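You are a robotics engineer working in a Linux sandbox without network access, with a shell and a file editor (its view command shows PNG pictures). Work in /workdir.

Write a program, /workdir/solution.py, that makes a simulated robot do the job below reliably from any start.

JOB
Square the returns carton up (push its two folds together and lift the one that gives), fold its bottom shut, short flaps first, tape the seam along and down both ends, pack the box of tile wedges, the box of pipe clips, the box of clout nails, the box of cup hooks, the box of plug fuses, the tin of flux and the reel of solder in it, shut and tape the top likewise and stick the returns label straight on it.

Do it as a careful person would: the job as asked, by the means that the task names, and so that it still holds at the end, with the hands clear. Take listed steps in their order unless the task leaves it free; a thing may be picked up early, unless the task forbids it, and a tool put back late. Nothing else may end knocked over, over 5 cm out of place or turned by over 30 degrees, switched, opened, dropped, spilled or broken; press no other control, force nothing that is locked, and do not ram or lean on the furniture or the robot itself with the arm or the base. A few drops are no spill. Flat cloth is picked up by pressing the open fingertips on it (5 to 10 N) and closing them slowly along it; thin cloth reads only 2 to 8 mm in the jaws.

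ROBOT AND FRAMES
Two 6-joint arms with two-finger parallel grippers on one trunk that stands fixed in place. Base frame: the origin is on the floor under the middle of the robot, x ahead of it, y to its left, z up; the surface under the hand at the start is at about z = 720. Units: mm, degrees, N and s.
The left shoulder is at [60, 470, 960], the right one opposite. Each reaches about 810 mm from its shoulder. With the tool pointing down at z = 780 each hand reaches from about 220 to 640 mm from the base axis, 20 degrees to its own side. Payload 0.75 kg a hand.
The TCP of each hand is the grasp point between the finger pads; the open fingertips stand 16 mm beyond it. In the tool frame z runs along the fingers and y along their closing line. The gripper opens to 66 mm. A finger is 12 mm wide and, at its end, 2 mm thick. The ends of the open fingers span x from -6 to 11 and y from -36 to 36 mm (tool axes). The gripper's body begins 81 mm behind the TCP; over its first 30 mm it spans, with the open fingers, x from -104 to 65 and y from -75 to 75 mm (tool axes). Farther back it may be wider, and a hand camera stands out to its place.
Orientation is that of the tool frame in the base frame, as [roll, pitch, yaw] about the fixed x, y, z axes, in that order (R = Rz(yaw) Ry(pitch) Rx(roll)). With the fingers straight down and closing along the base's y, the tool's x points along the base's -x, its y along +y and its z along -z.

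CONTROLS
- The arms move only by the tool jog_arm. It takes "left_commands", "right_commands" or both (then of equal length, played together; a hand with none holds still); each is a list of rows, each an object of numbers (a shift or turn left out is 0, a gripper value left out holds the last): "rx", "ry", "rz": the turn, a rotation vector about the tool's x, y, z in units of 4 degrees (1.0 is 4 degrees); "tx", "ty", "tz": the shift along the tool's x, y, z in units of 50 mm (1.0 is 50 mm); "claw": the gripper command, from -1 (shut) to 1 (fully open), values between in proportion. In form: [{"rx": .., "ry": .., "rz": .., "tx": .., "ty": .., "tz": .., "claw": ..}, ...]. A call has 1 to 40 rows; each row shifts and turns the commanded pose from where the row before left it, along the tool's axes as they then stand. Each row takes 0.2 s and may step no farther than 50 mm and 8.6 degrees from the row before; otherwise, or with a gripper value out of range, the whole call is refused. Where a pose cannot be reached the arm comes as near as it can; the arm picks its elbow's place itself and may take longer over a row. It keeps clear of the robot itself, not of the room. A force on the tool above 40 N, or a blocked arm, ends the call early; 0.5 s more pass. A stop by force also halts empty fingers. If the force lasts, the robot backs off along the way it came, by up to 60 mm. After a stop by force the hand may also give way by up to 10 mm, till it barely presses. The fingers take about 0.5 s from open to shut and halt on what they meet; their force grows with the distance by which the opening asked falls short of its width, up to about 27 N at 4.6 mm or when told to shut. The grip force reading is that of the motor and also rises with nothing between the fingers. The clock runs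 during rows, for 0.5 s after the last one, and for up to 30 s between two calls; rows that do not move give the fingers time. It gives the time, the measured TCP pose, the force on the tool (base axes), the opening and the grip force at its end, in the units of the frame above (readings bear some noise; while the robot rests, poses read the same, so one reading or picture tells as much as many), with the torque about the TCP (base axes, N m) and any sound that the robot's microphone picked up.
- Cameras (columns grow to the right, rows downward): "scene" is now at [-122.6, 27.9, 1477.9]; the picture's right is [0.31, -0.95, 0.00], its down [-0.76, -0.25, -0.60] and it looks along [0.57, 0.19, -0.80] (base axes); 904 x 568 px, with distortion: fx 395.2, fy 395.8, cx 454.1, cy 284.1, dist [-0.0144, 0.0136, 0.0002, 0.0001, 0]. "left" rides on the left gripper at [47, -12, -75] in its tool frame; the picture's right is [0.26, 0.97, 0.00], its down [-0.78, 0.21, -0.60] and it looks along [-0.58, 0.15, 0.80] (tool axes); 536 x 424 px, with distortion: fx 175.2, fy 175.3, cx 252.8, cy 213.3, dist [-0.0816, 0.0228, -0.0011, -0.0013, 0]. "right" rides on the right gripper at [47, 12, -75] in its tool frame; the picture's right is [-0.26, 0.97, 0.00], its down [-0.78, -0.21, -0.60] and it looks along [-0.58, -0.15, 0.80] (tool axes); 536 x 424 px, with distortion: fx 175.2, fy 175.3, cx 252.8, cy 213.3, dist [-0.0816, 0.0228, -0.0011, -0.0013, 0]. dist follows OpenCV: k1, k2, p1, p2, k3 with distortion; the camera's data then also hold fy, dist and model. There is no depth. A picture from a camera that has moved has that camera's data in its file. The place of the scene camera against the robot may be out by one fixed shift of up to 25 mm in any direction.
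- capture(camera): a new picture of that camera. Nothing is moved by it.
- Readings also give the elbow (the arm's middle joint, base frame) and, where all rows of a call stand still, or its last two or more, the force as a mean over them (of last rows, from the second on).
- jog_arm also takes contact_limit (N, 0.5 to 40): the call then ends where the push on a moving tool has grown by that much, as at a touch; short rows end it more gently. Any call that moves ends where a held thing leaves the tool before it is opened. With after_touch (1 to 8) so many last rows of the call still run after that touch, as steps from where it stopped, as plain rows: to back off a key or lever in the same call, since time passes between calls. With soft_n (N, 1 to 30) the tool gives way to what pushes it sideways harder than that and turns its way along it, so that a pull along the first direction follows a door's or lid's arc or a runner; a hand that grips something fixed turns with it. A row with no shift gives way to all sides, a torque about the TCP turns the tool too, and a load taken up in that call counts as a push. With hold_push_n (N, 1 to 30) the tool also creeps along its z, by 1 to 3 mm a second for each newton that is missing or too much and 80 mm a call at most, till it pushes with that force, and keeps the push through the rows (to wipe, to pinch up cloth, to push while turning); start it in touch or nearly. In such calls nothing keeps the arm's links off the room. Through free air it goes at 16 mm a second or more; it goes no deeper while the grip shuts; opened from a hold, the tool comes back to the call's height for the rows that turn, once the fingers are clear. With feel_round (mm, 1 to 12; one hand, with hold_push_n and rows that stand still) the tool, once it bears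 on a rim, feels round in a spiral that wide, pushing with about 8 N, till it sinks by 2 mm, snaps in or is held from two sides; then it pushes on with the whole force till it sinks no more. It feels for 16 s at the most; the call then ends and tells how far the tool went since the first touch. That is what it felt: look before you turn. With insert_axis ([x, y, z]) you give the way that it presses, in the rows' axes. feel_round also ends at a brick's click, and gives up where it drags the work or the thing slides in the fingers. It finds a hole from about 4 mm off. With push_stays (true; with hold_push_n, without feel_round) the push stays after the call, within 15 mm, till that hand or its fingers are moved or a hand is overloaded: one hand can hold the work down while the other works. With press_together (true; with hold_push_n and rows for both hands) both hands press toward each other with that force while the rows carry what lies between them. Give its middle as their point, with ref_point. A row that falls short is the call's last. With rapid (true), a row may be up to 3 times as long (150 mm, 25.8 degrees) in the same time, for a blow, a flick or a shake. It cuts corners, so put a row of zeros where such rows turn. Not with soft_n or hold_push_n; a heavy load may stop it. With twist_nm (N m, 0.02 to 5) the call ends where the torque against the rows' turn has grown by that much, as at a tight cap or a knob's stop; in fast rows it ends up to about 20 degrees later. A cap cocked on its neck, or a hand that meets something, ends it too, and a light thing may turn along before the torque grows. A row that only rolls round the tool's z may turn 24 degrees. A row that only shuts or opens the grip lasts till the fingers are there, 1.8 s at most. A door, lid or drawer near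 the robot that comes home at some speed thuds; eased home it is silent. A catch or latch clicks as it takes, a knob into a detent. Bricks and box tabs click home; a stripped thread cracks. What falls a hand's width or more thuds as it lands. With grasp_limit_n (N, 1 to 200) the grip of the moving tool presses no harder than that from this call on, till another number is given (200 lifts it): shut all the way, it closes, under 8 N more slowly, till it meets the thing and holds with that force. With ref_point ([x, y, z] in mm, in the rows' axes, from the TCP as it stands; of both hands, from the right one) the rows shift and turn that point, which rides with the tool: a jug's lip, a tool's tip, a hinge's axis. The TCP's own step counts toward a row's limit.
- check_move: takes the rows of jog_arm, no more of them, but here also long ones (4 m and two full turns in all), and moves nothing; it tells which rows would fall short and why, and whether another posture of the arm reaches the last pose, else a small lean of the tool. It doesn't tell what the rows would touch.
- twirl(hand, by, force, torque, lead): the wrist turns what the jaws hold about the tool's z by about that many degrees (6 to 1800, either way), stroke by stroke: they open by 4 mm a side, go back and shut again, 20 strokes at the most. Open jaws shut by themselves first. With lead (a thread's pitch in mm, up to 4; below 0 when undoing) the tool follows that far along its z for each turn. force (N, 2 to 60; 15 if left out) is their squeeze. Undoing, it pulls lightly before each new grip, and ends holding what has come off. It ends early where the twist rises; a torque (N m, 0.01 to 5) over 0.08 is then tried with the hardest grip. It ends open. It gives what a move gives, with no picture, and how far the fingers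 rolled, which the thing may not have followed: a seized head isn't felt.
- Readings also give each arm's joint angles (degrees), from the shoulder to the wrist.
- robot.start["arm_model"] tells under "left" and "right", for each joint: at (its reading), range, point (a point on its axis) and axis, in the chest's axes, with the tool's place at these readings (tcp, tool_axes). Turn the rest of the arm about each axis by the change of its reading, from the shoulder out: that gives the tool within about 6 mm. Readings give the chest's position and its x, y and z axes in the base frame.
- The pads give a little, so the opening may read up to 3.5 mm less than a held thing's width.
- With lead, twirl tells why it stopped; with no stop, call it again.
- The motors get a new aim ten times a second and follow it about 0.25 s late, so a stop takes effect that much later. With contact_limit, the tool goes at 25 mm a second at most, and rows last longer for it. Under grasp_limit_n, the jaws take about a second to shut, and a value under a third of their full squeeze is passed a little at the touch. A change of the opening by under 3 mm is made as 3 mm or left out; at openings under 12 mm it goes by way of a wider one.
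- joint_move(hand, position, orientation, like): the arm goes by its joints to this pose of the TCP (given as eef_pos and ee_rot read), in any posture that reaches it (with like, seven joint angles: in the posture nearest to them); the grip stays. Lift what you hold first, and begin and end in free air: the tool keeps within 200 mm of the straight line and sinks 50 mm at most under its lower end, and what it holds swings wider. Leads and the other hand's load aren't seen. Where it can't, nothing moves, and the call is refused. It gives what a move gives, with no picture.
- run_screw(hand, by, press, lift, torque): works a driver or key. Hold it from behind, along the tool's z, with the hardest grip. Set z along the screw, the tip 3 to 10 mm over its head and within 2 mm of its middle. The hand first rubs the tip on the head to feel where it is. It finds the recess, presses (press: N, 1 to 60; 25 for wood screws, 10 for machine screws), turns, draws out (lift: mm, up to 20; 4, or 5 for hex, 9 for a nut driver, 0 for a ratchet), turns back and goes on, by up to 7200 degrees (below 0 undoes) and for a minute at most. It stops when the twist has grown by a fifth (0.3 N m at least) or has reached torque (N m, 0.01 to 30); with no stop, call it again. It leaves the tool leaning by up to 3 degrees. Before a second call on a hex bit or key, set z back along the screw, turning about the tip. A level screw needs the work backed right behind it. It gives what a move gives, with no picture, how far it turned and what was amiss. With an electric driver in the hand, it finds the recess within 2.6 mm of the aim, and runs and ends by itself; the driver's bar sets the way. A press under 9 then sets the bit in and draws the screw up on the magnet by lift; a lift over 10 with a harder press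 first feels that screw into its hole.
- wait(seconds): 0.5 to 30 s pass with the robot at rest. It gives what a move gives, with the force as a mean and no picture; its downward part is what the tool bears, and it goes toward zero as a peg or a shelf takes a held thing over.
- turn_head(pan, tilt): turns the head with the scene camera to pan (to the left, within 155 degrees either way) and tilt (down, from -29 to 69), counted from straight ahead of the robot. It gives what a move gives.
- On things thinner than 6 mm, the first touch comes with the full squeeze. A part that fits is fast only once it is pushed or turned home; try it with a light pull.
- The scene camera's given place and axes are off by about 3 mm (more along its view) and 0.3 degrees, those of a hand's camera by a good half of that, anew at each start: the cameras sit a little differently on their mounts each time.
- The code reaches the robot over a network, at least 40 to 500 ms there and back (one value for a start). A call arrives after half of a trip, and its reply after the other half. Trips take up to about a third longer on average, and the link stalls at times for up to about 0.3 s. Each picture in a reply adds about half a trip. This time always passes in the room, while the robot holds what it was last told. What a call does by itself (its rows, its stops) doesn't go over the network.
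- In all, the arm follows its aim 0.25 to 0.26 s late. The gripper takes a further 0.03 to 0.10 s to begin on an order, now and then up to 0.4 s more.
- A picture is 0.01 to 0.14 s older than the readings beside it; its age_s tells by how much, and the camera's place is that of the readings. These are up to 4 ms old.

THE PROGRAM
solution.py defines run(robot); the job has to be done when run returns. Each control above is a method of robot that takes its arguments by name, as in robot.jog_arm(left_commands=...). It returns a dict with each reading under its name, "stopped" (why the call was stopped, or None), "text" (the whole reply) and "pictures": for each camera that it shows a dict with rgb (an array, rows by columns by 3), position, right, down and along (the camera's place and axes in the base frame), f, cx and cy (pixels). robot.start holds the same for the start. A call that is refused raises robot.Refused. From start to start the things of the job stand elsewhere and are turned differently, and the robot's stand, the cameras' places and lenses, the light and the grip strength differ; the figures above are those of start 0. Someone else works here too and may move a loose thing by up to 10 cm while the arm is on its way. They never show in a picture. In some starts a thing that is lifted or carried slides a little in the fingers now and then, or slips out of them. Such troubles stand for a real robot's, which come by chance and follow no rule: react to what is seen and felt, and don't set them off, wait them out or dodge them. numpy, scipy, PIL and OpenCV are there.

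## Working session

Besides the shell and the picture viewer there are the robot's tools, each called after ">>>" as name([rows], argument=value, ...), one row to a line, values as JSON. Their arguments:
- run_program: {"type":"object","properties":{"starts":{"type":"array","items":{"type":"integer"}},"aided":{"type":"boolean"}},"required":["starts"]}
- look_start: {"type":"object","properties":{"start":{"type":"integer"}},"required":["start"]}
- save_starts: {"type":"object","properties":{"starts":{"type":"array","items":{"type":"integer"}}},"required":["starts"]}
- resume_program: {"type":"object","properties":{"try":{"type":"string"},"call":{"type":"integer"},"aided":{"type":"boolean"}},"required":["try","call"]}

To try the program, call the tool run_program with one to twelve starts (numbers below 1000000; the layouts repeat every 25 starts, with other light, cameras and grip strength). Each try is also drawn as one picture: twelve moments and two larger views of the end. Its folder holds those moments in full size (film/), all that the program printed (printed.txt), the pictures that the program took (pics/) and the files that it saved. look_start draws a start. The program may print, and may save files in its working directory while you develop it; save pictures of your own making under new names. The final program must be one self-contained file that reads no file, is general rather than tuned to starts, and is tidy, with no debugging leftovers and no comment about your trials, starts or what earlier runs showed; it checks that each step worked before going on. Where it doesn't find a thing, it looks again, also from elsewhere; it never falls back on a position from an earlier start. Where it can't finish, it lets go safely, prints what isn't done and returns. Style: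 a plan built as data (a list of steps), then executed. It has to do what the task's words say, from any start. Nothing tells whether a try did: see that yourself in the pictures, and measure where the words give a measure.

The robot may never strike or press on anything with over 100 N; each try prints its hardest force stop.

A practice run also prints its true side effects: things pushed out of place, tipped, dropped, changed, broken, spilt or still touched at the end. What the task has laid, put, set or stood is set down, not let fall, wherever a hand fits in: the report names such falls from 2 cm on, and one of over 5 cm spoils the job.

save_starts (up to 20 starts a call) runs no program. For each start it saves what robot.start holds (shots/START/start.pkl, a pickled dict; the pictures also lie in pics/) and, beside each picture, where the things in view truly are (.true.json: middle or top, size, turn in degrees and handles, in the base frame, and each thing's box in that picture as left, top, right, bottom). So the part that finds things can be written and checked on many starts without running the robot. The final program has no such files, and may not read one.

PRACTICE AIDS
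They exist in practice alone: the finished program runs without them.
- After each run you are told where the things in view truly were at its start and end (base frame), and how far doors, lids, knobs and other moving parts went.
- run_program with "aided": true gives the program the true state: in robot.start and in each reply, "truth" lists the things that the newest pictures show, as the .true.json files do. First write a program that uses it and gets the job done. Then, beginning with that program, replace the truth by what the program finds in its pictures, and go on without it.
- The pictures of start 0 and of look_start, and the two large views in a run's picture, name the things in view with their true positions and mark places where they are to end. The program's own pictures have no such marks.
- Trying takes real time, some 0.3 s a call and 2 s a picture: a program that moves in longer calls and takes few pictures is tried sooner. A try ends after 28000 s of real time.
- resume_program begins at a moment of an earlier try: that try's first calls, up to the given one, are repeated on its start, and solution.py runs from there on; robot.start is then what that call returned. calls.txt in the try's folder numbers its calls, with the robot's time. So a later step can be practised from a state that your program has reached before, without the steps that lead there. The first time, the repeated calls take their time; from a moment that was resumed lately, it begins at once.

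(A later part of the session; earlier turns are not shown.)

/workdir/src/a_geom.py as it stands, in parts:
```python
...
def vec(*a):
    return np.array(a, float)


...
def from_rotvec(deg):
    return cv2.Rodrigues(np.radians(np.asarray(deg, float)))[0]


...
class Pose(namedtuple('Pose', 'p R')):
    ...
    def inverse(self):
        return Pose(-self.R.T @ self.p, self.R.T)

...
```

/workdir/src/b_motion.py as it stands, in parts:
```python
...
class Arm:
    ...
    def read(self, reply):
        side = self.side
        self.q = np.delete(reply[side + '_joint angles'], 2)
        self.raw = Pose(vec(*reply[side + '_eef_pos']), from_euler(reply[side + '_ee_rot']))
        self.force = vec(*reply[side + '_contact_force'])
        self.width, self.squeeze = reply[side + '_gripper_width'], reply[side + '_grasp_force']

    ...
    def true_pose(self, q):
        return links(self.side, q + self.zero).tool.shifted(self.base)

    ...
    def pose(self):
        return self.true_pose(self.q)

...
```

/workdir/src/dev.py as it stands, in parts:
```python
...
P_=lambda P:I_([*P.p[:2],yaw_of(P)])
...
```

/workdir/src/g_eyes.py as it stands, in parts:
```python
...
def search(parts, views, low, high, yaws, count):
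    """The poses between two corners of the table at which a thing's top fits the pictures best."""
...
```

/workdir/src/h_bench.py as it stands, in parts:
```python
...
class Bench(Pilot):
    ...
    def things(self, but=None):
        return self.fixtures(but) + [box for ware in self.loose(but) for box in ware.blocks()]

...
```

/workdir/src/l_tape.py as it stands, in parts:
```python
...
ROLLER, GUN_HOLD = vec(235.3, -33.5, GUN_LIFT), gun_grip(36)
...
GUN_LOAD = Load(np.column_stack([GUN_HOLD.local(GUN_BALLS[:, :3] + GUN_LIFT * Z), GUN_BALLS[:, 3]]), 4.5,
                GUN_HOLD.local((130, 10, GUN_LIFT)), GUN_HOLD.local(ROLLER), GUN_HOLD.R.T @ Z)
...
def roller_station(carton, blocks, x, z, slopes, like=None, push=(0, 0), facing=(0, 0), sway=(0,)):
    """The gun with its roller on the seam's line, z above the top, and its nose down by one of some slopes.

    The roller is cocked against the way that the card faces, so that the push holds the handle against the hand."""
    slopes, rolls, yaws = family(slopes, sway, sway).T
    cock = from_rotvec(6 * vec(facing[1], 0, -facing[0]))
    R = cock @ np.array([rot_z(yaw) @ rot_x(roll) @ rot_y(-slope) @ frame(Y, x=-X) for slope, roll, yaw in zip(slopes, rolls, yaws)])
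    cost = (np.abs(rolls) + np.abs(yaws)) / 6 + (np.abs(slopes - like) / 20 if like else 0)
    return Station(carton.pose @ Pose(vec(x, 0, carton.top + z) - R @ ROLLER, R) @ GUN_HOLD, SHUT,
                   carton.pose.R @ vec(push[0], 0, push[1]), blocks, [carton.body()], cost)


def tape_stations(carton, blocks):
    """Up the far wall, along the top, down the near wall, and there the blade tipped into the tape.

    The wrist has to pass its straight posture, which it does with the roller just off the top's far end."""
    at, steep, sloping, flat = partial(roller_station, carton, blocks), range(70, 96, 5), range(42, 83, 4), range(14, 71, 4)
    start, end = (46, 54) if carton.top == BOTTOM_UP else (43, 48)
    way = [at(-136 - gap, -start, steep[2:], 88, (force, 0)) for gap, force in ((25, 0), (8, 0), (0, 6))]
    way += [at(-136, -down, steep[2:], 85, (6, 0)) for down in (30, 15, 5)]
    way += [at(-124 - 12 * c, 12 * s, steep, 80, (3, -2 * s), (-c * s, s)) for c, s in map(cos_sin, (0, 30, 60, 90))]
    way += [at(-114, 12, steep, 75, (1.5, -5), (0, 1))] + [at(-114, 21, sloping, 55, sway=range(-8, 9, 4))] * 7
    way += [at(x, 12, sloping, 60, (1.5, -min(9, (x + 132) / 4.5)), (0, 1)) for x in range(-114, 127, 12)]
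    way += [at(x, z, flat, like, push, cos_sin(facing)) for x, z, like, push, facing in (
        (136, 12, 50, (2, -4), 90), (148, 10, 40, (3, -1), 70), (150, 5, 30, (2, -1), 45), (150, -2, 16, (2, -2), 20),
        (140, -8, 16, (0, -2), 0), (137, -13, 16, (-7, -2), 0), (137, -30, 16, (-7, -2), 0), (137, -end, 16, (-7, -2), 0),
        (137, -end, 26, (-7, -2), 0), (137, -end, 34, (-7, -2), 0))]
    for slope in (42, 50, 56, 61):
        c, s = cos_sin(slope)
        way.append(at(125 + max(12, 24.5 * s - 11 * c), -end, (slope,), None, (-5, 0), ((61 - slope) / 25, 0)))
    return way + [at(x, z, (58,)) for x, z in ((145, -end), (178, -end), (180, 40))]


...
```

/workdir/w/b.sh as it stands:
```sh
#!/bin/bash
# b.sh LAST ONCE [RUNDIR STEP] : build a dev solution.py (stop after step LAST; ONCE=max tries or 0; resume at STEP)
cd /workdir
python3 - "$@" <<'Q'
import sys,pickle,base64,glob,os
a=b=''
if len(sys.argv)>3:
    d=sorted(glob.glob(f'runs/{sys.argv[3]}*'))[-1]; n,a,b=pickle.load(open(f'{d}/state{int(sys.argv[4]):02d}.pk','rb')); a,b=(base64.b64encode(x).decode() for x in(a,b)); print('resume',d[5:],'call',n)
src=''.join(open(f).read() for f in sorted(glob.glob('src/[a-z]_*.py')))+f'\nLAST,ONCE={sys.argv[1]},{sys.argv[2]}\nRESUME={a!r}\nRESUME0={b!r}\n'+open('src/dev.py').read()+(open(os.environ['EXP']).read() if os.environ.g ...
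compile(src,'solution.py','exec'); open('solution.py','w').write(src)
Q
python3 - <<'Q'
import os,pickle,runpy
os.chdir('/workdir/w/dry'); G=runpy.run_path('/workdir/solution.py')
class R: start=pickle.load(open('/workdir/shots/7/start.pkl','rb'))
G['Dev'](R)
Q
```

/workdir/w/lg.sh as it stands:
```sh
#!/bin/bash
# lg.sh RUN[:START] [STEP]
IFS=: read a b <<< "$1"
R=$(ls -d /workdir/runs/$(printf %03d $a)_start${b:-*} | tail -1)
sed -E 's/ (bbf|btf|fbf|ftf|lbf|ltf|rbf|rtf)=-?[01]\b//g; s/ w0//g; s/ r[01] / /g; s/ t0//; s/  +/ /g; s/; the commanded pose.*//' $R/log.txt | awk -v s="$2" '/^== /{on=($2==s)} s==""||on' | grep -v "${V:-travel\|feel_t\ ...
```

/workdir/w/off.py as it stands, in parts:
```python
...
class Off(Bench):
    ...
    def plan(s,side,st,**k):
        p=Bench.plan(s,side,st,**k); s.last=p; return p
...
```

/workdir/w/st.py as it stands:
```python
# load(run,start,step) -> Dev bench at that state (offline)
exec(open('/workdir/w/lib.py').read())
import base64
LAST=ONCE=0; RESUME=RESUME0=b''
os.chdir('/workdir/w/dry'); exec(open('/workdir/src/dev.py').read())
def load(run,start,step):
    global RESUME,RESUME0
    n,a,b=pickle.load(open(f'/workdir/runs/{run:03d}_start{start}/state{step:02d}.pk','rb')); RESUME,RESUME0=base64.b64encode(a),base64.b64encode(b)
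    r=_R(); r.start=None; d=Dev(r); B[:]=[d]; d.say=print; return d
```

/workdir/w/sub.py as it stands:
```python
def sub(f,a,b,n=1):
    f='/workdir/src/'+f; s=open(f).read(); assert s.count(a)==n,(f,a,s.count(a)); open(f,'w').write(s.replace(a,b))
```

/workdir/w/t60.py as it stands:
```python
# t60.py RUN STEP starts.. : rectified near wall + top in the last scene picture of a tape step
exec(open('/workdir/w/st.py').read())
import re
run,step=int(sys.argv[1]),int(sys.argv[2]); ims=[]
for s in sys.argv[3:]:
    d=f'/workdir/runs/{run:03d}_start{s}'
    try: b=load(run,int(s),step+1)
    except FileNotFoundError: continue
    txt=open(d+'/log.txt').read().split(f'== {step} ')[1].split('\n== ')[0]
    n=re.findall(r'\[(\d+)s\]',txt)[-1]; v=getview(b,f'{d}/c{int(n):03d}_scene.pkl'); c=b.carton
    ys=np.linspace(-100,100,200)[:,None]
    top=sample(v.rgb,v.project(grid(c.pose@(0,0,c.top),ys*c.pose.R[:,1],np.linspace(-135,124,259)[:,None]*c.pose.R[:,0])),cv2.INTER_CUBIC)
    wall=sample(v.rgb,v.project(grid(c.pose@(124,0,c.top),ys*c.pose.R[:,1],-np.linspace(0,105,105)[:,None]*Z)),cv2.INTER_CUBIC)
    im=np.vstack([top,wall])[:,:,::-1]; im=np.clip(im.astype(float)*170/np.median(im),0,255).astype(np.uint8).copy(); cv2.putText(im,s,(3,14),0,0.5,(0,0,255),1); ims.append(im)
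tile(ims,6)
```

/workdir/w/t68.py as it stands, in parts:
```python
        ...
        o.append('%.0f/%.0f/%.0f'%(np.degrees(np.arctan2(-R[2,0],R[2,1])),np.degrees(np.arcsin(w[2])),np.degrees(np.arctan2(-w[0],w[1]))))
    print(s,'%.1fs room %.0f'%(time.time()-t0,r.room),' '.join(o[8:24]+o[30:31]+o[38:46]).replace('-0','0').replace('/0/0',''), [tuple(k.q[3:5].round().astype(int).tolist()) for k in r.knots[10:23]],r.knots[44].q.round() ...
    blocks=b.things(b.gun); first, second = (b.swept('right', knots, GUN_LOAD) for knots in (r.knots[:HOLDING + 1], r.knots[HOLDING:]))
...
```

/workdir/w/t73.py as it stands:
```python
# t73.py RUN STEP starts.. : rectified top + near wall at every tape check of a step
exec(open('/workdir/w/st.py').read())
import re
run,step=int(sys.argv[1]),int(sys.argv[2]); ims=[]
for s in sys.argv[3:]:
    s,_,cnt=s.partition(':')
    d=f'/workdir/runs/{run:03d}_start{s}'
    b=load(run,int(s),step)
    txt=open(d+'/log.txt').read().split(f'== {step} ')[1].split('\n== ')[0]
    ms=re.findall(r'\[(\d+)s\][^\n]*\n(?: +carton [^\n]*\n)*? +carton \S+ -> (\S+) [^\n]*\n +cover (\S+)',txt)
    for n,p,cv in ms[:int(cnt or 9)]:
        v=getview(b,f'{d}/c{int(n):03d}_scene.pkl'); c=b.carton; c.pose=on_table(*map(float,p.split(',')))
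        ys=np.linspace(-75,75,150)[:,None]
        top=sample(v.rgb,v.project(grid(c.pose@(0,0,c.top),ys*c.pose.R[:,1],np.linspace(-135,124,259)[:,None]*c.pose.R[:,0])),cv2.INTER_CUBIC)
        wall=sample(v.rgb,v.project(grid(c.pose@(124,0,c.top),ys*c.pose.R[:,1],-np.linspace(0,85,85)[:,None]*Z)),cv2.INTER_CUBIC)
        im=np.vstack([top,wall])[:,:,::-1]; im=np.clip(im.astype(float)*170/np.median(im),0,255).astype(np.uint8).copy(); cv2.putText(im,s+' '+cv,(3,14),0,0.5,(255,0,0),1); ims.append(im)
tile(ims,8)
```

```bash
cd /workdir; EXP=x/e64.py w/b.sh 6 0
```

```text
(no output)
```

>>> run_program(starts=[147,135,146,141], aided=true)

```text
start 147: the program ran to its end; ended at 1022 s after 372 calls; force stops 0; side effects: none; picture: runs/105_start147/film.png
truly, at the start (base frame, mm): returns carton middle [390.0, 25.0, 722.0], turned -90.0 degrees; box of tile wedges middle [628.0, 104.0, 738.0], turned 7.0 degrees; returns carton inside top [345.0, 25.0, 808.0], turned -90.0 degrees; box of pipe clips middle [264.0, 228.0, 737.0], turned 49.0 degrees; box of clout nails middle [357.0, 407.0, 736.0], turned -176.0 degrees; box of cup hooks middle [274.0, 394.0, 734.0], turned 108.0 degrees; box of plug fuses middle [506.0, 284.0, 731.0], turned 103.0 degrees; tin of flux middle [501.0, 398.0, 737.0], turned 55.0 degrees; reel of solder middle [628.0, 247.0, 734.0], turned -166.0 degrees; returns label middle [615.0, -295.0, 795.0], turned -90.0 degrees; returns carton back bottom flap middle [296.0, -145.0, 732.0], turned to 0.0 degrees (shut 90.0, open 0.0); returns carton front bottom flap middle [296.0, 25.0, 722.0], turned to 0.0 degrees (shut 90.0, open 0.0); returns carton left bottom flap middle [300.0, 60.0, 729.0], turned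 to 0.0 degrees (shut 90.0, open 0.0); returns carton back wall middle [390.0, -145.0, 732.0], turned to 178.0 degrees (shut 90.0, open 0.0); returns carton left wall middle [390.0, 60.0, 729.0], turned to 2.0 degrees (shut 90.0, open 0.0); returns carton back top flap middle [484.0, -145.0, 732.0], turned to 0.0 degrees (shut 90.0, open 0.0)
truly, at the end (base frame, mm): returns carton middle [422.0, -2.0, 856.0], turned 169.0 degrees; box of tile wedges middle [628.0, 104.0, 738.0], turned 7.0 degrees; returns carton inside top [404.0, -87.0, 901.0], turned 169.0 degrees; box of pipe clips middle [393.0, 268.0, 737.0], turned -31.0 degrees; box of clout nails middle [357.0, 407.0, 736.0], turned -176.0 degrees; box of cup hooks middle [274.0, 394.0, 734.0], turned 108.0 degrees; box of plug fuses middle [506.0, 284.0, 731.0], turned 103.0 degrees; tin of flux middle [501.0, 398.0, 737.0], turned 55.0 degrees; reel of solder middle [628.0, 247.0, 734.0], turned -166.0 degrees; returns label middle [615.0, -295.0, 795.0], turned -90.0 degrees; returns carton left wall middle [521.0, -111.0, 856.0], turned to 87.8 degrees (shut 90.0, open 0.0); returns carton left bottom flap middle [479.0, -101.0, 903.0], turned to 90.0 degrees (shut 90.0, open 0.0); label feeder middle [641.0, -295.0, 757.0], turned -90.0 degrees; returns carton left top flap middle [521.0, -111.0, 767.0], turned to -0.0 degrees (shut 90.0, open 0.0); returns carton back bottom flap middle [389.0, -129.0, 907.0], turned to 90.1 degrees (shut 90.0, open 0.0); returns carton back wall middle [381.0, -171.0, 856.0], turned to 92.2 degrees (shut 90.0, open 0.0)
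truly, parts that move: returns carton back bottom flap turns from 90 (shut) to 0 (open) degrees: 0 at the start, -6.4 to 90.3 on the way, 90.1 at the end; returns carton front bottom flap turns from 90 (shut) to 0 (open) degrees: 0 at the start, -1.4 to 90.3 on the way, 90.3 at the end; returns carton left bottom flap turns from 90 (shut) to 0 (open) degrees: 0 at the start, 0 to 143.9 on the way, 90 at the end; returns carton back wall turns from 90 (shut) to 0 (open) degrees: 178 at the start, 45 to 178 on the way, 92.2 at the end; returns carton left wall turns from 90 (shut) to 0 (open) degrees: 2 at the start, 2 to 135 on the way, 87.8 at the end; returns carton back top flap turns from 90 (shut) to 0 (open) degrees: 0 at the start, -0.1 to 1.8 on the way, 0.1 at the end; returns carton left top flap turns from 90 (shut) to 0 (open) degrees: 0 at the start, 0 to 0 on the way, -0 at the end; returns carton front top flap turns from 90 (shut) to 0 (open) degrees: 0 at the start, 0 to 0 on the way, -0 at the end
done

start 135: the program ran to its end; ended at 1071 s after 392 calls; force stops 0; side effects: none; picture: runs/105_start135/film.png
truly, at the start (base frame, mm): returns carton middle [338.0, -8.0, 722.0], turned -86.0 degrees; box of tile wedges middle [307.0, 243.0, 738.0], turned -95.0 degrees; returns carton inside top [294.0, -11.0, 808.0], turned -86.0 degrees; box of pipe clips middle [432.0, 203.0, 737.0], turned 48.0 degrees; box of clout nails middle [536.0, 195.0, 736.0], turned -7.0 degrees; box of cup hooks middle [483.0, 312.0, 734.0], turned 109.0 degrees; box of plug fuses middle [530.0, 86.0, 731.0], turned -154.0 degrees; tin of flux middle [564.0, 305.0, 737.0], turned -2.0 degrees; reel of solder middle [528.0, -105.0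, 734.0], turned -30.0 degrees; returns label middle [668.0, -308.0, 795.0], turned -93.0 degrees; returns carton back wall middle [349.0, -177.0, 732.0], turned to 178.0 degrees (shut 90.0, open 0.0); returns carton left wall middle [336.0, 27.0, 729.0], turned to 2.0 degrees (shut 90.0, open 0.0); returns carton left top flap middle [426.0, 33.0, 729.0], turned to 0.0 degrees (shut 90.0, open 0.0); returns carton back bottom flap middle [256.0, -183.0, 732.0], turned to 0.0 degrees (shut 90.0, open 0.0); returns carton back top flap middle [443.0, -171.0, 732.0], turned to 0.0 degrees (shut 90.0, open 0.0); returns carton front bottom flap middle [245.0, -14.0, 722.0], turned to 0.0 degrees (shut 90.0, open 0.0)
truly, at the end (base frame, mm): returns carton middle [408.0, 9.0, 856.0], turned 169.0 degrees; box of tile wedges middle [307.0, 244.0, 738.0], turned -96.0 degrees; returns carton inside top [391.0, -76.0, 901.0], turned 169.0 degrees; box of pipe clips middle [414.0, 235.0, 737.0], turned -34.0 degrees; box of clout nails middle [536.0, 195.0, 736.0], turned -7.0 degrees; box of cup hooks middle [483.0, 312.0, 734.0], turned 109.0 degrees; box of plug fuses middle [530.0, 86.0, 731.0], turned -154.0 degrees; tin of flux middle [564.0, 305.0, 737.0], turned -2.0 degrees; reel of solder middle [309.0, -397.0, 734.0], turned -59.0 degrees; returns label middle [668.0, -308.0, 795.0], turned -93.0 degrees; returns carton left wall middle [507.0, -100.0, 856.0], turned to 87.8 degrees (shut 90.0, open 0.0); returns carton left bottom flap middle [465.0, -90.0, 903.0], turned to 90.0 degrees (shut 90.0, open 0.0); returns carton left top flap middle [507.0, -100.0, 767.0], turned to -0.0 degrees (shut 90.0, open 0.0); returns carton back bottom flap middle [376.0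, -118.0, 907.0], turned to 90.1 degrees (shut 90.0, open 0.0); returns carton back wall middle [368.0, -160.0, 856.0], turned to 92.2 degrees (shut 90.0, open 0.0); label feeder middle [694.0, -310.0, 757.0], turned -93.0 degrees
truly, parts that move: returns carton back wall turns from 90 (shut) to 0 (open) degrees: 178 at the start, 45.2 to 178 on the way, 92.2 at the end; returns carton left wall turns from 90 (shut) to 0 (open) degrees: 2 at the start, 2 to 134.8 on the way, 87.8 at the end; returns carton left top flap turns from 90 (shut) to 0 (open) degrees: 0 at the start, 0 to 0 on the way, -0 at the end; returns carton back bottom flap turns from 90 (shut) to 0 (open) degrees: 0 at the start, -4 to 90.3 on the way, 90.1 at the end; returns carton back top flap turns from 90 (shut) to 0 (open) degrees: 0 at the start, -1 to 2 on the way, -0.2 at the end; returns carton front bottom flap turns from 90 (shut) to 0 (open) degrees: 0 at the start, -1.5 to 90.3 on the way, 90.3 at the end; returns carton left bottom flap turns from 90 (shut) to 0 (open) degrees: 0 at the start, 0 to 146.2 on the way, 90 at the end; returns carton front top flap turns from 90 (shut) to 0 (open) degrees: 0 at the start, -0.1 to 1.4 on the way, 1.1 at the end
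done

start 146: the program ran to its end; ended at 1055 s after 403 calls; force stops 0; side effects: none; picture: runs/105_start146/film.png
truly, at the start (base frame, mm): box of tile wedges middle [490.0, 319.0, 738.0], turned 22.0 degrees; returns carton inside top [263.0, -15.0, 808.0], turned -81.0 degrees; box of pipe clips middle [307.0, 271.0, 737.0], turned -166.0 degrees; box of clout nails middle [350.0, 359.0, 736.0], turned -95.0 degrees; box of cup hooks middle [274.0, 368.0, 734.0], turned -71.0 degrees; box of plug fuses middle [610.0, 153.0, 731.0], turned 16.0 degrees; tin of flux middle [597.0, 298.0, 737.0], turned -162.0 degrees; reel of solder middle [485.0, 209.0, 734.0], turned 25.0 degrees; returns label middle [711.0, -259.0, 795.0], turned -77.0 degrees; returns carton front top flap middle [400.0, 7.0, 722.0], turned to 0.0 degrees (shut 90.0, open 0.0); returns carton left wall middle [301.0, 27.0, 729.0], turned to 2.0 degrees (shut 90.0, open 0.0); returns carton left top flap middle [390.0, 41.0, 729.0], turned to 0.0 degrees (shut 90.0, open 0.0); returns carton back wall middle [334.0, -176.0, 732.0], turned to 178.0 degrees (shut 90.0, open 0.0); returns carton back top flap middle [427.0, -160.0, 732.0], turned to 0.0 degrees (shut 90.0, open 0.0); returns carton front bottom flap middle [214.0, -23.0, 722.0], turned to 0.0 degrees (shut 90.0, open 0.0); returns carton left bottom flap middle [212.0, 12.0, 729.0], turned to 0.0 degrees (shut 90.0, open 0.0)
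truly, at the end (base frame, mm): returns carton middle [422.0, 15.0, 856.0], turned 168.0 degrees; box of tile wedges middle [490.0, 319.0, 738.0], turned 22.0 degrees; returns carton inside top [404.0, -70.0, 901.0], turned 168.0 degrees; box of pipe clips middle [307.0, 271.0, 737.0], turned -166.0 degrees; box of clout nails middle [350.0, 359.0, 736.0], turned -95.0 degrees; box of cup hooks middle [274.0, 368.0, 734.0], turned -71.0 degrees; box of plug fuses middle [610.0, 153.0, 731.0], turned 16.0 degrees; tin of flux middle [597.0, 298.0, 737.0], turned -162.0 degrees; reel of solder middle [413.0, 266.0, 734.0], turned 31.0 degrees; returns label middle [711.0, -259.0, 795.0], turned -77.0 degrees; returns carton left wall middle [520.0, -95.0, 856.0], turned to 87.9 degrees (shut 90.0, open 0.0); returns carton left bottom flap middle [478.0, -85.0, 903.0], turned to 90.4 degrees (shut 90.0, open 0.0); returns carton left top flap middle [520.0, -95.0, 767.0], turned to 0.0 degrees (shut 90.0, open 0.0); returns carton back bottom flap middle [388.0, -111.0, 907.0], turned to 90.1 degrees (shut 90.0, open 0.0); returns carton back wall middle [379.0, -153.0, 856.0], turned to 92.1 degrees (shut 90.0, open 0.0); label feeder middle [736.0, -254.0, 757.0], turned -77.0 degrees
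truly, parts that move: returns carton front top flap turns from 90 (shut) to 0 (open) degrees: 0 at the start, 0 to 1.6 on the way, 0.3 at the end; returns carton left wall turns from 90 (shut) to 0 (open) degrees: 2 at the start, 2 to 135 on the way, 87.9 at the end; returns carton left top flap turns from 90 (shut) to 0 (open) degrees: 0 at the start, 0 to 0 on the way, 0 at the end; returns carton back wall turns from 90 (shut) to 0 (open) degrees: 178 at the start, 45 to 178 on the way, 92.1 at the end; returns carton back top flap turns from 90 (shut) to 0 (open) degrees: 0 at the start, -0.3 to 2.1 on the way, 1.5 at the end; returns carton front bottom flap turns from 90 (shut) to 0 (open) degrees: 0 at the start, -1.5 to 90.3 on the way, 90.3 at the end; returns carton left bottom flap turns from 90 (shut) to 0 (open) degrees: 0 at the start, 0 to 149.1 on the way, 90.4 at the end; returns carton back bottom flap turns from 90 (shut) to 0 (open) degrees: 0 at the start, -2.6 to 90.3 on the way, 90.1 at the end
done

start 141: the program ran to its end; ended at 1139 s after 385 calls; force stops 0; side effects: none; picture: runs/105_start141/film.png
truly, at the start (base frame, mm): box of tile wedges middle [465.0, 189.0, 738.0], turned 95.0 degrees; returns carton inside top [440.0, -3.0, 808.0], turned -103.0 degrees; box of pipe clips middle [465.0, 290.0, 737.0], turned 89.0 degrees; box of clout nails middle [584.0, 360.0, 736.0], turned -86.0 degrees; box of cup hooks middle [390.0, 379.0, 734.0], turned -78.0 degrees; box of plug fuses middle [669.0, 128.0, 731.0], turned 16.0 degrees; tin of flux middle [565.0, 212.0, 737.0], turned 63.0 degrees; reel of solder middle [665.0, 318.0, 734.0], turned 141.0 degrees; returns label middle [688.0, -267.0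, 795.0], turned -99.0 degrees; returns carton back bottom flap middle [355.0, -158.0, 732.0], turned to 0.0 degrees (shut 90.0, open 0.0); returns carton front bottom flap middle [392.0, 8.0, 722.0], turned to 0.0 degrees (shut 90.0, open 0.0); returns carton left bottom flap middle [403.0, 41.0, 729.0], turned to 0.0 degrees (shut 90.0, open 0.0); returns carton back wall middle [447.0, -179.0, 732.0], turned to 178.0 degrees (shut 90.0, open 0.0); returns carton left wall middle [491.0, 21.0, 729.0], turned to 2.0 degrees (shut 90.0, open 0.0); returns carton back top flap middle [538.0, -199.0, 732.0], turned to 0.0 degrees (shut 90.0, open 0.0); returns carton front top flap middle [575.0, -33.0, 722.0], turned to 0.0 degrees (shut 90.0, open 0.0)
truly, at the end (base frame, mm): returns carton middle [447.0, 6.0, 856.0], turned 160.0 degrees; box of tile wedges middle [484.0, 385.0, 738.0], turned 170.0 degrees; returns carton inside top [417.0, -76.0, 901.0], turned 160.0 degrees; box of pipe clips middle [465.0, 290.0, 737.0], turned 89.0 degrees; box of clout nails middle [584.0, 360.0, 736.0], turned -86.0 degrees; box of cup hooks middle [390.0, 379.0, 734.0], turned -78.0 degrees; box of plug fuses middle [630.0, 272.0, 731.0], turned 6.0 degrees; tin of flux middle [565.0, 212.0, 737.0], turned 63.0 degrees; reel of solder middle [665.0, 319.0, 734.0], turned 140.0 degrees; returns label middle [688.0, -267.0, 795.0], turned -99.0 degrees; returns carton left wall middle [529.0, -117.0, 856.0], turned to 88.1 degrees (shut 90.0, open 0.0); returns carton left bottom flap middle [489.0, -101.0, 903.0], turned to 90.0 degrees (shut 90.0, open 0.0); returns carton left top flap middle [529.0, -117.0, 767.0], turned to -0.0 degrees (shut 90.0, open 0.0); label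 feeder middle [713.0, -271.0, 757.0], turned -99.0 degrees; returns carton back bottom flap middle [397.0, -115.0, 907.0], turned to 90.2 degrees (shut 90.0, open 0.0); returns carton back wall middle [382.0, -156.0, 856.0], turned to 91.9 degrees (shut 90.0, open 0.0)
truly, parts that move: returns carton back bottom flap turns from 90 (shut) to 0 (open) degrees: 0 at the start, -4.5 to 90.4 on the way, 90.2 at the end; returns carton front bottom flap turns from 90 (shut) to 0 (open) degrees: 0 at the start, -1.5 to 90.3 on the way, 90.3 at the end; returns carton left bottom flap turns from 90 (shut) to 0 (open) degrees: 0 at the start, 0 to 141.5 on the way, 90 at the end; returns carton back wall turns from 90 (shut) to 0 (open) degrees: 178 at the start, 45 to 178 on the way, 91.9 at the end; returns carton left wall turns from 90 (shut) to 0 (open) degrees: 2 at the start, 2 to 135 on the way, 88.1 at the end; returns carton back top flap turns from 90 (shut) to 0 (open) degrees: 0 at the start, -1.3 to 1.4 on the way, -0.4 at the end; returns carton front top flap turns from 90 (shut) to 0 (open) degrees: 0 at the start, -1 to 0.5 on the way, 0.5 at the end; returns carton right bottom flap turns from 90 (shut) to 0 (open) degrees: -0 at the start, -0 to 152.8 on the way, 92.7 at the end
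done
```

```bash
cd /workdir; cat > w/t77.py <<'Q'
# t77.py RUN : probes as tag y/r/tilt with sounds
import re,glob,sys,pickle
for d in sorted(glob.glob('/workdir/runs/%03d_*'%int(sys.argv[1]))):
    o='#'+d[-3:]; n=0
    for l in open(d+'/log.txt').read().split('== 6 ')[-1].split('\n'):
        m=re.match(r'\s+\[(\d+)s\]',l)
        if m: n=int(m.group(1))
        m=re.search(r'PROBE (\S+) true (\S+) model (\S+) .*?rot (\S+)',l)
        if m:
            t=[t for t in pickle.load(open(f'{d}/c{n:03d}_scene.pkl','rb'))['truth'] if 'gun' in t['name']][0]
            y,my=int(m.group(2).split(',')[1]),int(m.group(3).split(',')[1])
            o+=' %s%d(%d)r%st%d'%(m.group(1)[5:]+':' if 'first' in m.group(1) else '',y,my,m.group(4).split(',')[1],90-t['tilt'])
        elif 'heard' in l: o+=' '+''.join(w[0].upper() for w in re.findall('rip|snap',l))
        elif l.startswith('!! variant'): o+='\n'+l[11:]+' |'
        elif l.startswith('== 17'): o+='\nTOP'
        elif re.match(r'\s+cover',l): o+=' c'+l.split()[1]
        elif l.startswith('!!'): o+=' '+l[:60]
    print(o)
Q
python3 - <<'Q'
import sys; sys.argv=['',"105"]
exec(open('/workdir/w/lib.py').read()); exec(open('/workdir/w/t77.py').read())
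Q
```

```text
#135
0 5 | +5:2(-2)r-1t1 R RR 0(-6)r-1t2 5(-1)r0t2 -6(-6)r1t-6 RR 0(-4)r1t1 RR 3(-3)r0t1 RR 3(-2)r1t1 RR 4(-4)r0t1 R -3(-4)r0t-6 R R -2(-4)r-1t-6 S c1.00 c1.00 c1.00
6 5 | +5:1(-3)r-1t1 R R -3(-4)r0t1 -2(-1)r1t5 -11(-4)r3t-3 RR 2(-1)r0t8 R 7(-1)r-1t10 RR 6(-1)r-1t10 RR 7(-1)r-1t10 R 3(-4)r-1t-5 R 14(-2)r-5t-5 S c1.00 c1.00 c1.00
0 0 | +3:4(-1)r-1t1 R R 0(-3)r0t1 2(3)r2t0 -5(-3)r2t-6 RR -4(-4)r1t0 RR 1(-1)r1t1 RR 2(-1)r0t1 RR -1(-2)r1t1 R -9(-2)r0t-1 R R -9(-1)r1t0 S c1.00 c1.00 c1.00
0 10 | +3:3(-1)r-1t1 R RR 1(-3)r0t1 -2(2)r3t-2 -5(-2)r3t-7 RR -1(-1)r2t0 RR 1(-1)r1t0 RR 1(-1)r1t0 RR -1(-2)r1t0 R -5(-1)r0t-11 R R -8(-1)r1t-11 S c1.00 c1.00 c1.00 !! done
#141
0 5 | +3:5(-1)r-2t1 R RR 3(0)r-1t1 4(2)r0t2 -10(-4)r2t-11 RR -5(-4)r1t-1 RR 0(1)r1t0 RR 0(2)r1t0 RR -2(-3)r0t0 R -2(-2)r0t-6 R R -3(-1)r1t-6 S c1.00 c1.00 c1.00
6 5 | +1:-10(-2)r-1t0 R R -7(0)r-1t0 -2(7)r0t7 -17(-2)r1t-2 R -7(4)r0t6 RR -1(3)r-1t7 RR 3(4)r-2t8 RR 0(2)r-1t7 R 3(2)r-2t-4 R 6(3)r-4t-4 S c1.00 c1.00 c1.00
0 0 | +3:-4(-2)r-2t1 R R -7(-3)r-1t1 R 0(6)r-1t2 -11(0)r0t-5 R -12(-3)r0t0 RR -3(0)r-1t0 RR -1(2)r0t0 RR -9(-3)r0t-1 R -5(1)r0t0 R R -4(2)r0t0 S c1.00 c1.00 c1.00
0 10 | +1:2(0)r-1t1 R RR -3(-2)r-1t1 R 3(2)r0t1 -4(-2)r0t-5 R -1(1)r0t0 RRR 1(1)r-1t0 RR -1(2)r0t0 RR -7(-4)r0t-1 R 1(1)r-1t-10 R R 0(1)r0t-10 S c1.00 c1.00 c1.00 !! done
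#146
0 5 | +3:2(-2)r-1t1 R R 5(-2)r-2t6 6(1)r-1t4 -7(-2)r3t-9 R -4(0)r3t0 RR -4(1)r3t0 RR -3(1)r3t1 RR -6(-1)r3t1 R 4(0)r-1t-9 R 3(-2)r-1t-9 S c1.00 c1.00 c1.00
6 5 | +5:2(-2)r-1t2 R R 5(-5)r-3t6 7(0)r-1t11 -10(-4)r3t0 R -3(-5)r1t11 R R 3(-2)r0t13 R 4(-2)r0t12 SR 2(-5)r0t12 R 11(-8)r-4t-5 31(-2)r-11t-8 S c1.00 c1.00 c1.00
0 0 | -2:-6(-3)r1t0 R R 2(4)r1t2 -3(7)r4t-1 -4(3)r4t-6 RR -6(5)r4t0 RR -6(6)r4t0 RR -7(6)r4t0 RR -7(6)r4t0 R 16(1)r-4t-6 18(6)r-3t-5 S c1.00 c1.00 c1.00
0 10 | +4:1(-1)r-1t1 R R 3(-3)r-2t5 -6(2)r4t-1 -15(-5)r4t-4 R -12(-2)r6t0 RR -9(-1)r5t0 RR -10(-2)r5t0 RR -12(-4)r5t0 -12(-7)r4t-8 -18(-9)r5t0 R S c1.00 c1.00 c1.00 !! done
#147
0 5 | +2:4(1)r-1t1 R RR -2(-3)r-1t1 1(1)r0t1 -8(-3)r1t-5 RR -1(-1)r0t0 RR -1(-2)r0t0 RR -1(-1)r0t0 RR -2(-2)r0t1 R -9(-2)r-1t-6 R R -9(-1)r0t-6 S c1.00 c1.00 c1.00
6 5 | +1:2(1)r-1t1 R R 0(1)r0t1 -2(1)r2t4 -7(0)r3t-3 RR 0(1)r1t6 RR 0(1)r0t7 RR 1(1)r-1t8 RR 2(2)r-1t8 R 2(-1)r-2t-5 R 8(0)r-4t-4 S c1.00 c1.00 c1.00
0 0 | +1:4(1)r0t1 R RR 2(1)r0t1 0(3)r2t-1 -5(-2)r2t-6 RR -2(0)r1t0 RR 0(1)r0t0 RR -3(2)r1t0 RR -2(2)r0t0 R -10(1)r0t-1 R R -10(1)r0t-1 S c1.00 c1.00 c1.00
0 10 | +2:4(0)r-1t1 R RR 2(0)r0t1 -2(1)r2t-2 -6(0)r3t-10 RR 0(0)r1t0 RR 0(0)r1t0 RR -2(-1)r1t0 RR -3(0)r1t0 R -11(0)r1t-11 R -11(2)r1t-11 S c1.00 c1.00 c1.00 !! done
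```

```bash
cd /workdir; cat > w/e.py <<'Q'
exec(open('/workdir/w/sub.py').read())
sub('l_tape.py','''    The roller is cocked against the way that the card faces, so that the push holds the handle against the hand."""''','''    The roller lies flat on the card, which keeps it in line, and a little askew about the way that the card faces."""''')
sub('l_tape.py','''    cock = from_rotvec(6 * vec(facing[1], 0, -facing[0]))
    R = cock @ np.array''','''    skew = from_rotvec(-5 * vec(facing[0], 0, facing[1]))
    R = skew @ np.array''')
Q
python3 w/e.py; python3 w/t73.py 104 17 137 140 141 142 143 144; cat > w/t76.py <<'Q'
exec(open('/workdir/w/st.py').read())
src=open('/workdir/src/l_tape.py').read()
for end in (48,54,60):
  exec(src.replace('else (43, 48)','else (43, %d)'%end))
  for run,s,step in ((104,141,17),(104,142,17),(104,140,17),(104,143,17)):
    b=load(run,int(s),step); c=b.carton
    try: r=b.plan('right',tape_stations(c,b.things(b.gun)),turn=11,beside=[None],load=GUN_LOAD); o=[]
    except OutOfReach as e: print(s,step,end,e); continue
    for i,k in enumerate(r.knots):
        R=c.pose.R.T@(b.right.true_pose(k.q)@GUN_HOLD.inverse()).R; w=R[:,2]
        o.append('%.0f'%(np.degrees(np.arctan2(-R[2,0],R[2,1]))))
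    print(s,P_(c.pose),end,'room %.0f'%r.room,' '.join(o[40:]))
Q
python3 w/t76.py
```

```text
(344, 1200, 3)
141 413,-54,152 48 room 14 42 34 26 22 26 30 34 34 34 42 50 56 61 58 58 58
142 413,-57,152 48 room 14 42 34 26 22 26 30 34 34 34 42 50 56 61 58 58 58
140 411,-55,153 48 room 14 42 34 26 22 26 30 34 34 34 42 50 56 61 58 58 58
143 407,-53,153 48 room 14 42 34 26 22 26 30 34 34 34 42 50 56 61 58 58 58
141 413,-54,152 54 room 11 42 34 26 22 26 30 34 34 34 42 50 56 61 58 58 58
142 413,-57,152 54 room 11 42 34 26 22 26 30 34 34 34 42 50 56 61 58 58 58
140 411,-55,153 54 room 11 42 34 26 22 26 30 34 34 34 42 50 56 61 58 58 58
143 407,-53,153 54 room 11 42 34 26 22 26 30 34 34 34 42 50 56 61 58 58 58
141 413,-54,152 60 room 14 42 34 26 22 26 30 38 38 38 42 50 56 61 58 58 58
142 413,-57,152 60 room 14 42 34 26 22 26 30 38 38 38 42 50 56 61 58 58 58
140 411,-55,153 60 room 14 42 34 26 22 26 30 38 38 38 42 50 56 61 58 58 58
143 407,-53,153 60 room 14 42 34 26 22 26 30 38 38 38 42 50 56 61 58 58 58
```

View /workdir/w/m.jpg

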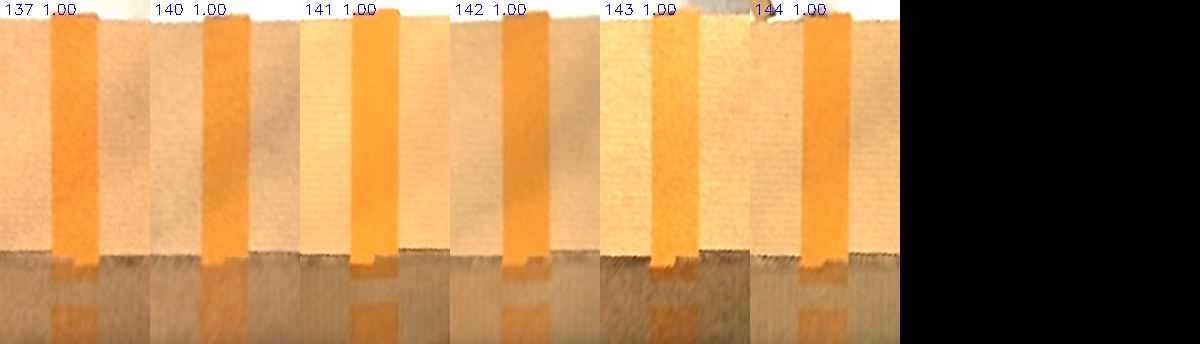

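```bash
cd /workdir; for s in 141 143 140 144; do W=200 w/lg.sh 104:$s 17 | grep -E "end_tape|bear|PROBE wall" | tail -8 | sed -E 's/ +PROBE //; s/\| carton [^ ]+//; s/heard://g' | cut -c1-125; echo; done; python3 w/t60.py 97 17 135 137 140 143 146 147 >/dev/null
```

```text
453 end_tape R 163,106,909 e -4,-2,-4 F -8,5,-3 w22 rip, rip, rip, rip, rip rip
454 bear R 163,106,909 e 0,-3,-4 F -4,-4,-2 w22
wall true 132,-5,-11 model 140,1,-18 goal 140,-3,-13 | handle -1,-1,0 rot 0,1,2  F 2,5,-2 w21.8
456 end_tape R 164,106,910 e -6,1,4 r4 F -7,9,-1 w22
wall true 131,-6,-11 model 139,-2,-18 goal 140,-3,-30 | handle -1,0,-1 rot 0,0,2  F 10,-5,-1 w21.8
459 end_tape R 193,76,1040 e -2,2,0 F 0,3,-6 w22

452 end_tape R 151,103,911 e -6,-1,-1 F -7,3,-2 w22 rip, rip, rip, rip, rip rip
453 bear R 151,104,910 e -1,-2,-2 F -4,-1,-3 w22
wall true 131,-2,-11 model 142,2,-17 goal 141,2,-13 | handle 3,-1,1 rot 0,1,2  F 3,3,-3 w21.8
455 end_tape R 152,103,913 e -7,1,7 r3 F -8,8,-2 w22
wall true 130,-1,-10 model 142,1,-16 goal 141,2,-30 | handle 4,0,0 rot 0,0,2  F 10,-4,-2 w21.8
458 end_tape R 182,71,1039 e -2,0,0 F 0,2,-7 w22

437 end_tape R 167,103,912 e 6,-2,0 F -4,3,-2 w22 rip, rip, rip, rip, rip rip
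438 bear R 168,102,911 e 3,0,-2 F -5,7,-4 w22
439 bear R 169,101,910 e 1,-1,-2 F -5,9,-5 w23
wall true 89,45,-38 model 129,-4,-16 goal 130,-3,-13 | handle 13,9,-6 rot 1,-4,-7  F 9,-5,-5 w22.8
441 end_tape R 178,94,906 e 4,-3,0 F -5,8,-6 w23 rip
442 bear R 179,94,906 e 2,-2,0 F -5,9,-6 w23
wall true 91,53,-56 model 124,-2,-32 goal 126,-3,-30 | handle 13,9,-8 rot 1,-7,-9  F 9,-5,-6 w22.8
445 end_tape R 204,63,1038 e 1,-1,-2 F 0,1,-7 w22 snap

453 end_tape R 162,107,911 e -4,1,-2 F -6,3,-1 w22 rip, rip, rip, rip, rip rip
454 bear R 163,108,910 e 0,0,-2 F -4,-2,-2 w22
wall true 132,-3,-11 model 143,-5,-17 goal 142,-4,-13 | handle 2,-2,2 rot 0,0,2  F 3,4,-2 w22.0
456 end_tape R 163,107,912 e -5,3,5 r3 F -7,8,0 w22
wall true 131,-3,-9 model 142,-7,-16 goal 142,-4,-30 | handle 2,-2,2 rot 0,0,3  F 10,-4,0 w22.0
459 end_tape R 195,74,1038 e 1,2,-1 F 1,1,-7 w22
```

View /workdir/w/m.jpg

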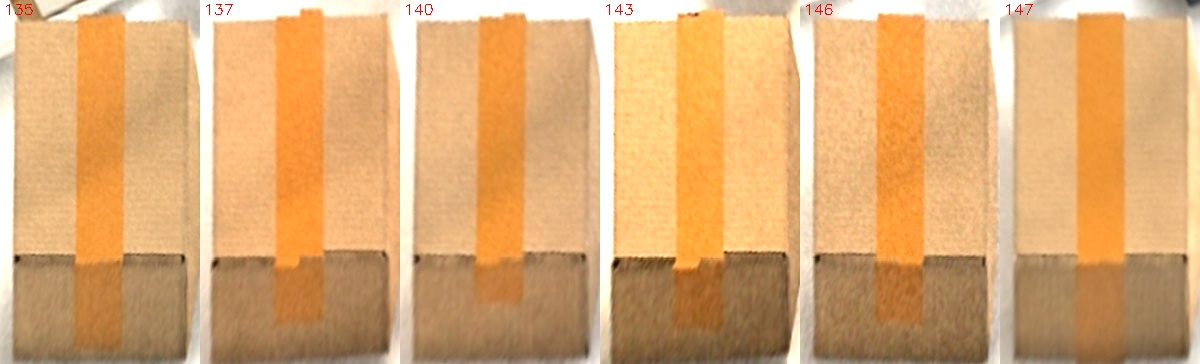

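```bash
cd /workdir; for s in 147 146 141 135; do grep -E "PROBE (k45|low)" runs/105_start$s/log.txt | sed -n '1,2p;5,6p' | sed -E 's/ +PROBE //; s/\| carton [^ ]+//; s/\| handle [^ ]+//' | cut -c1-110; done;  W=200 w/lg.sh 104:137 17 | grep -vE "carton [0-9]|PROBE|hand sees|^ \[" | sed -E 's/heard://g' | cut -c1-150 | sed -n '3,26p'
```

```text
low true 137,-9,-49 model 136,-1,-55 goal 137,-3,-54  rot 0,0,1  F 8,-1,-2 w21.8
low true 141,8,-53 model 137,0,-51 goal 137,-2,-54  rot 1,-4,-1  F 7,0,-1 w21.8
low true 138,3,-59 model 143,-2,-60 goal 142,-2,-54  rot 0,-1,1  F 6,0,-2 w22.4
low true 147,31,-77 model 131,-2,-57 goal 142,-4,-54  rot 2,-11,-6  F 3,-1,-2 w21.7
low true 138,-3,-52 model 142,-1,-59 goal 143,-2,-54  rot 0,1,2  F 7,-1,-1 w21.8
low true 139,6,-55 model 135,3,-54 goal 137,1,-54  rot 1,-4,-1  F 6,0,-1 w21.8
low true 137,-2,-51 model 140,-4,-56 goal 140,-3,-54  rot 0,-1,2  F 6,0,-2 w21.7
low true 143,14,-64 model 139,-2,-54 goal 143,-2,-54  rot 1,-5,-3  F 4,-1,0 w21.7
430 take_gun R 409,-353,739 e 0,1,-2 F -4,-1,3 w50
432 take_gun R 435,-354,808 e 0,1,-2 F 1,0,-7 w22
438 start_tape R 546,-100,965 e -7,12,-4 r2 F 9,2,-6 w23 rip
440 start_tape R 429,-28,1005 e 7,-4,-5 r2 F 7,3,1 w23 snap, rip
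442 tape L 348,-18,843 e -1,3,1 F -7,11,7 w65
443 tape L 343,-12,850 e -5,8,-32 r4 F 0,-1,-14 w66
 TROUBLE stopped in row 4 (left hand): the arm was blocked
444 tape L 327,60,837 e 0,0,0 F -2,3,0
!! tape the top: stopped in row 4 (left hand): the arm was blocked
448 put_back R 403,-346,745 e 5,8,5 F 1,0,-2 w22
449 put_back R 401,-346,743 e 4,8,3 F 1,0,-2 w22
451 put_back R 391,-347,820 e 2,6,3 r2 F 3,2,-2 w50
460 tape L 344,-15,843 e -4,3,1 F -7,12,25 w65
467 take_gun R 408,-345,742 e 0,2,1 F -1,-1,1 w50
469 take_gun R 433,-348,809 e 1,0,-1 F 0,1,-6 w22
475 start_tape R 545,-105,965 e -6,7,-4 r2 F 9,2,-5 w23
476 start_tape R 541,-103,965 e -5,6,-4 r2 F 10,1,-6 w23
477 start_tape R 535,-100,966 e -6,6,-4 r2 F 8,2,-6 w24
478 start_tape R 530,-99,967 e -5,5,-5 F 9,1,-7 w24
479 start_tape R 528,-99,969 e -3,3,-3 F 10,1,-6 w24 rip
481 start_tape R 427,-29,1005 e 5,-7,-4 F 7,4,1 w23 rip, rip rip
483 tape L 345,-17,842 e -4,1,1 F -5,8,9 w65
 TROUBLE an arm fell short at row 2 (row 2: the arm would meet the other arm; short by 17.0 mm and 0.0 degrees)
484 tape L 343,-15,848 e 0,0,0 F -2,2,-11 w66 SHORT row 2 hort by 17.0 mm and 0.0 degrees)
```

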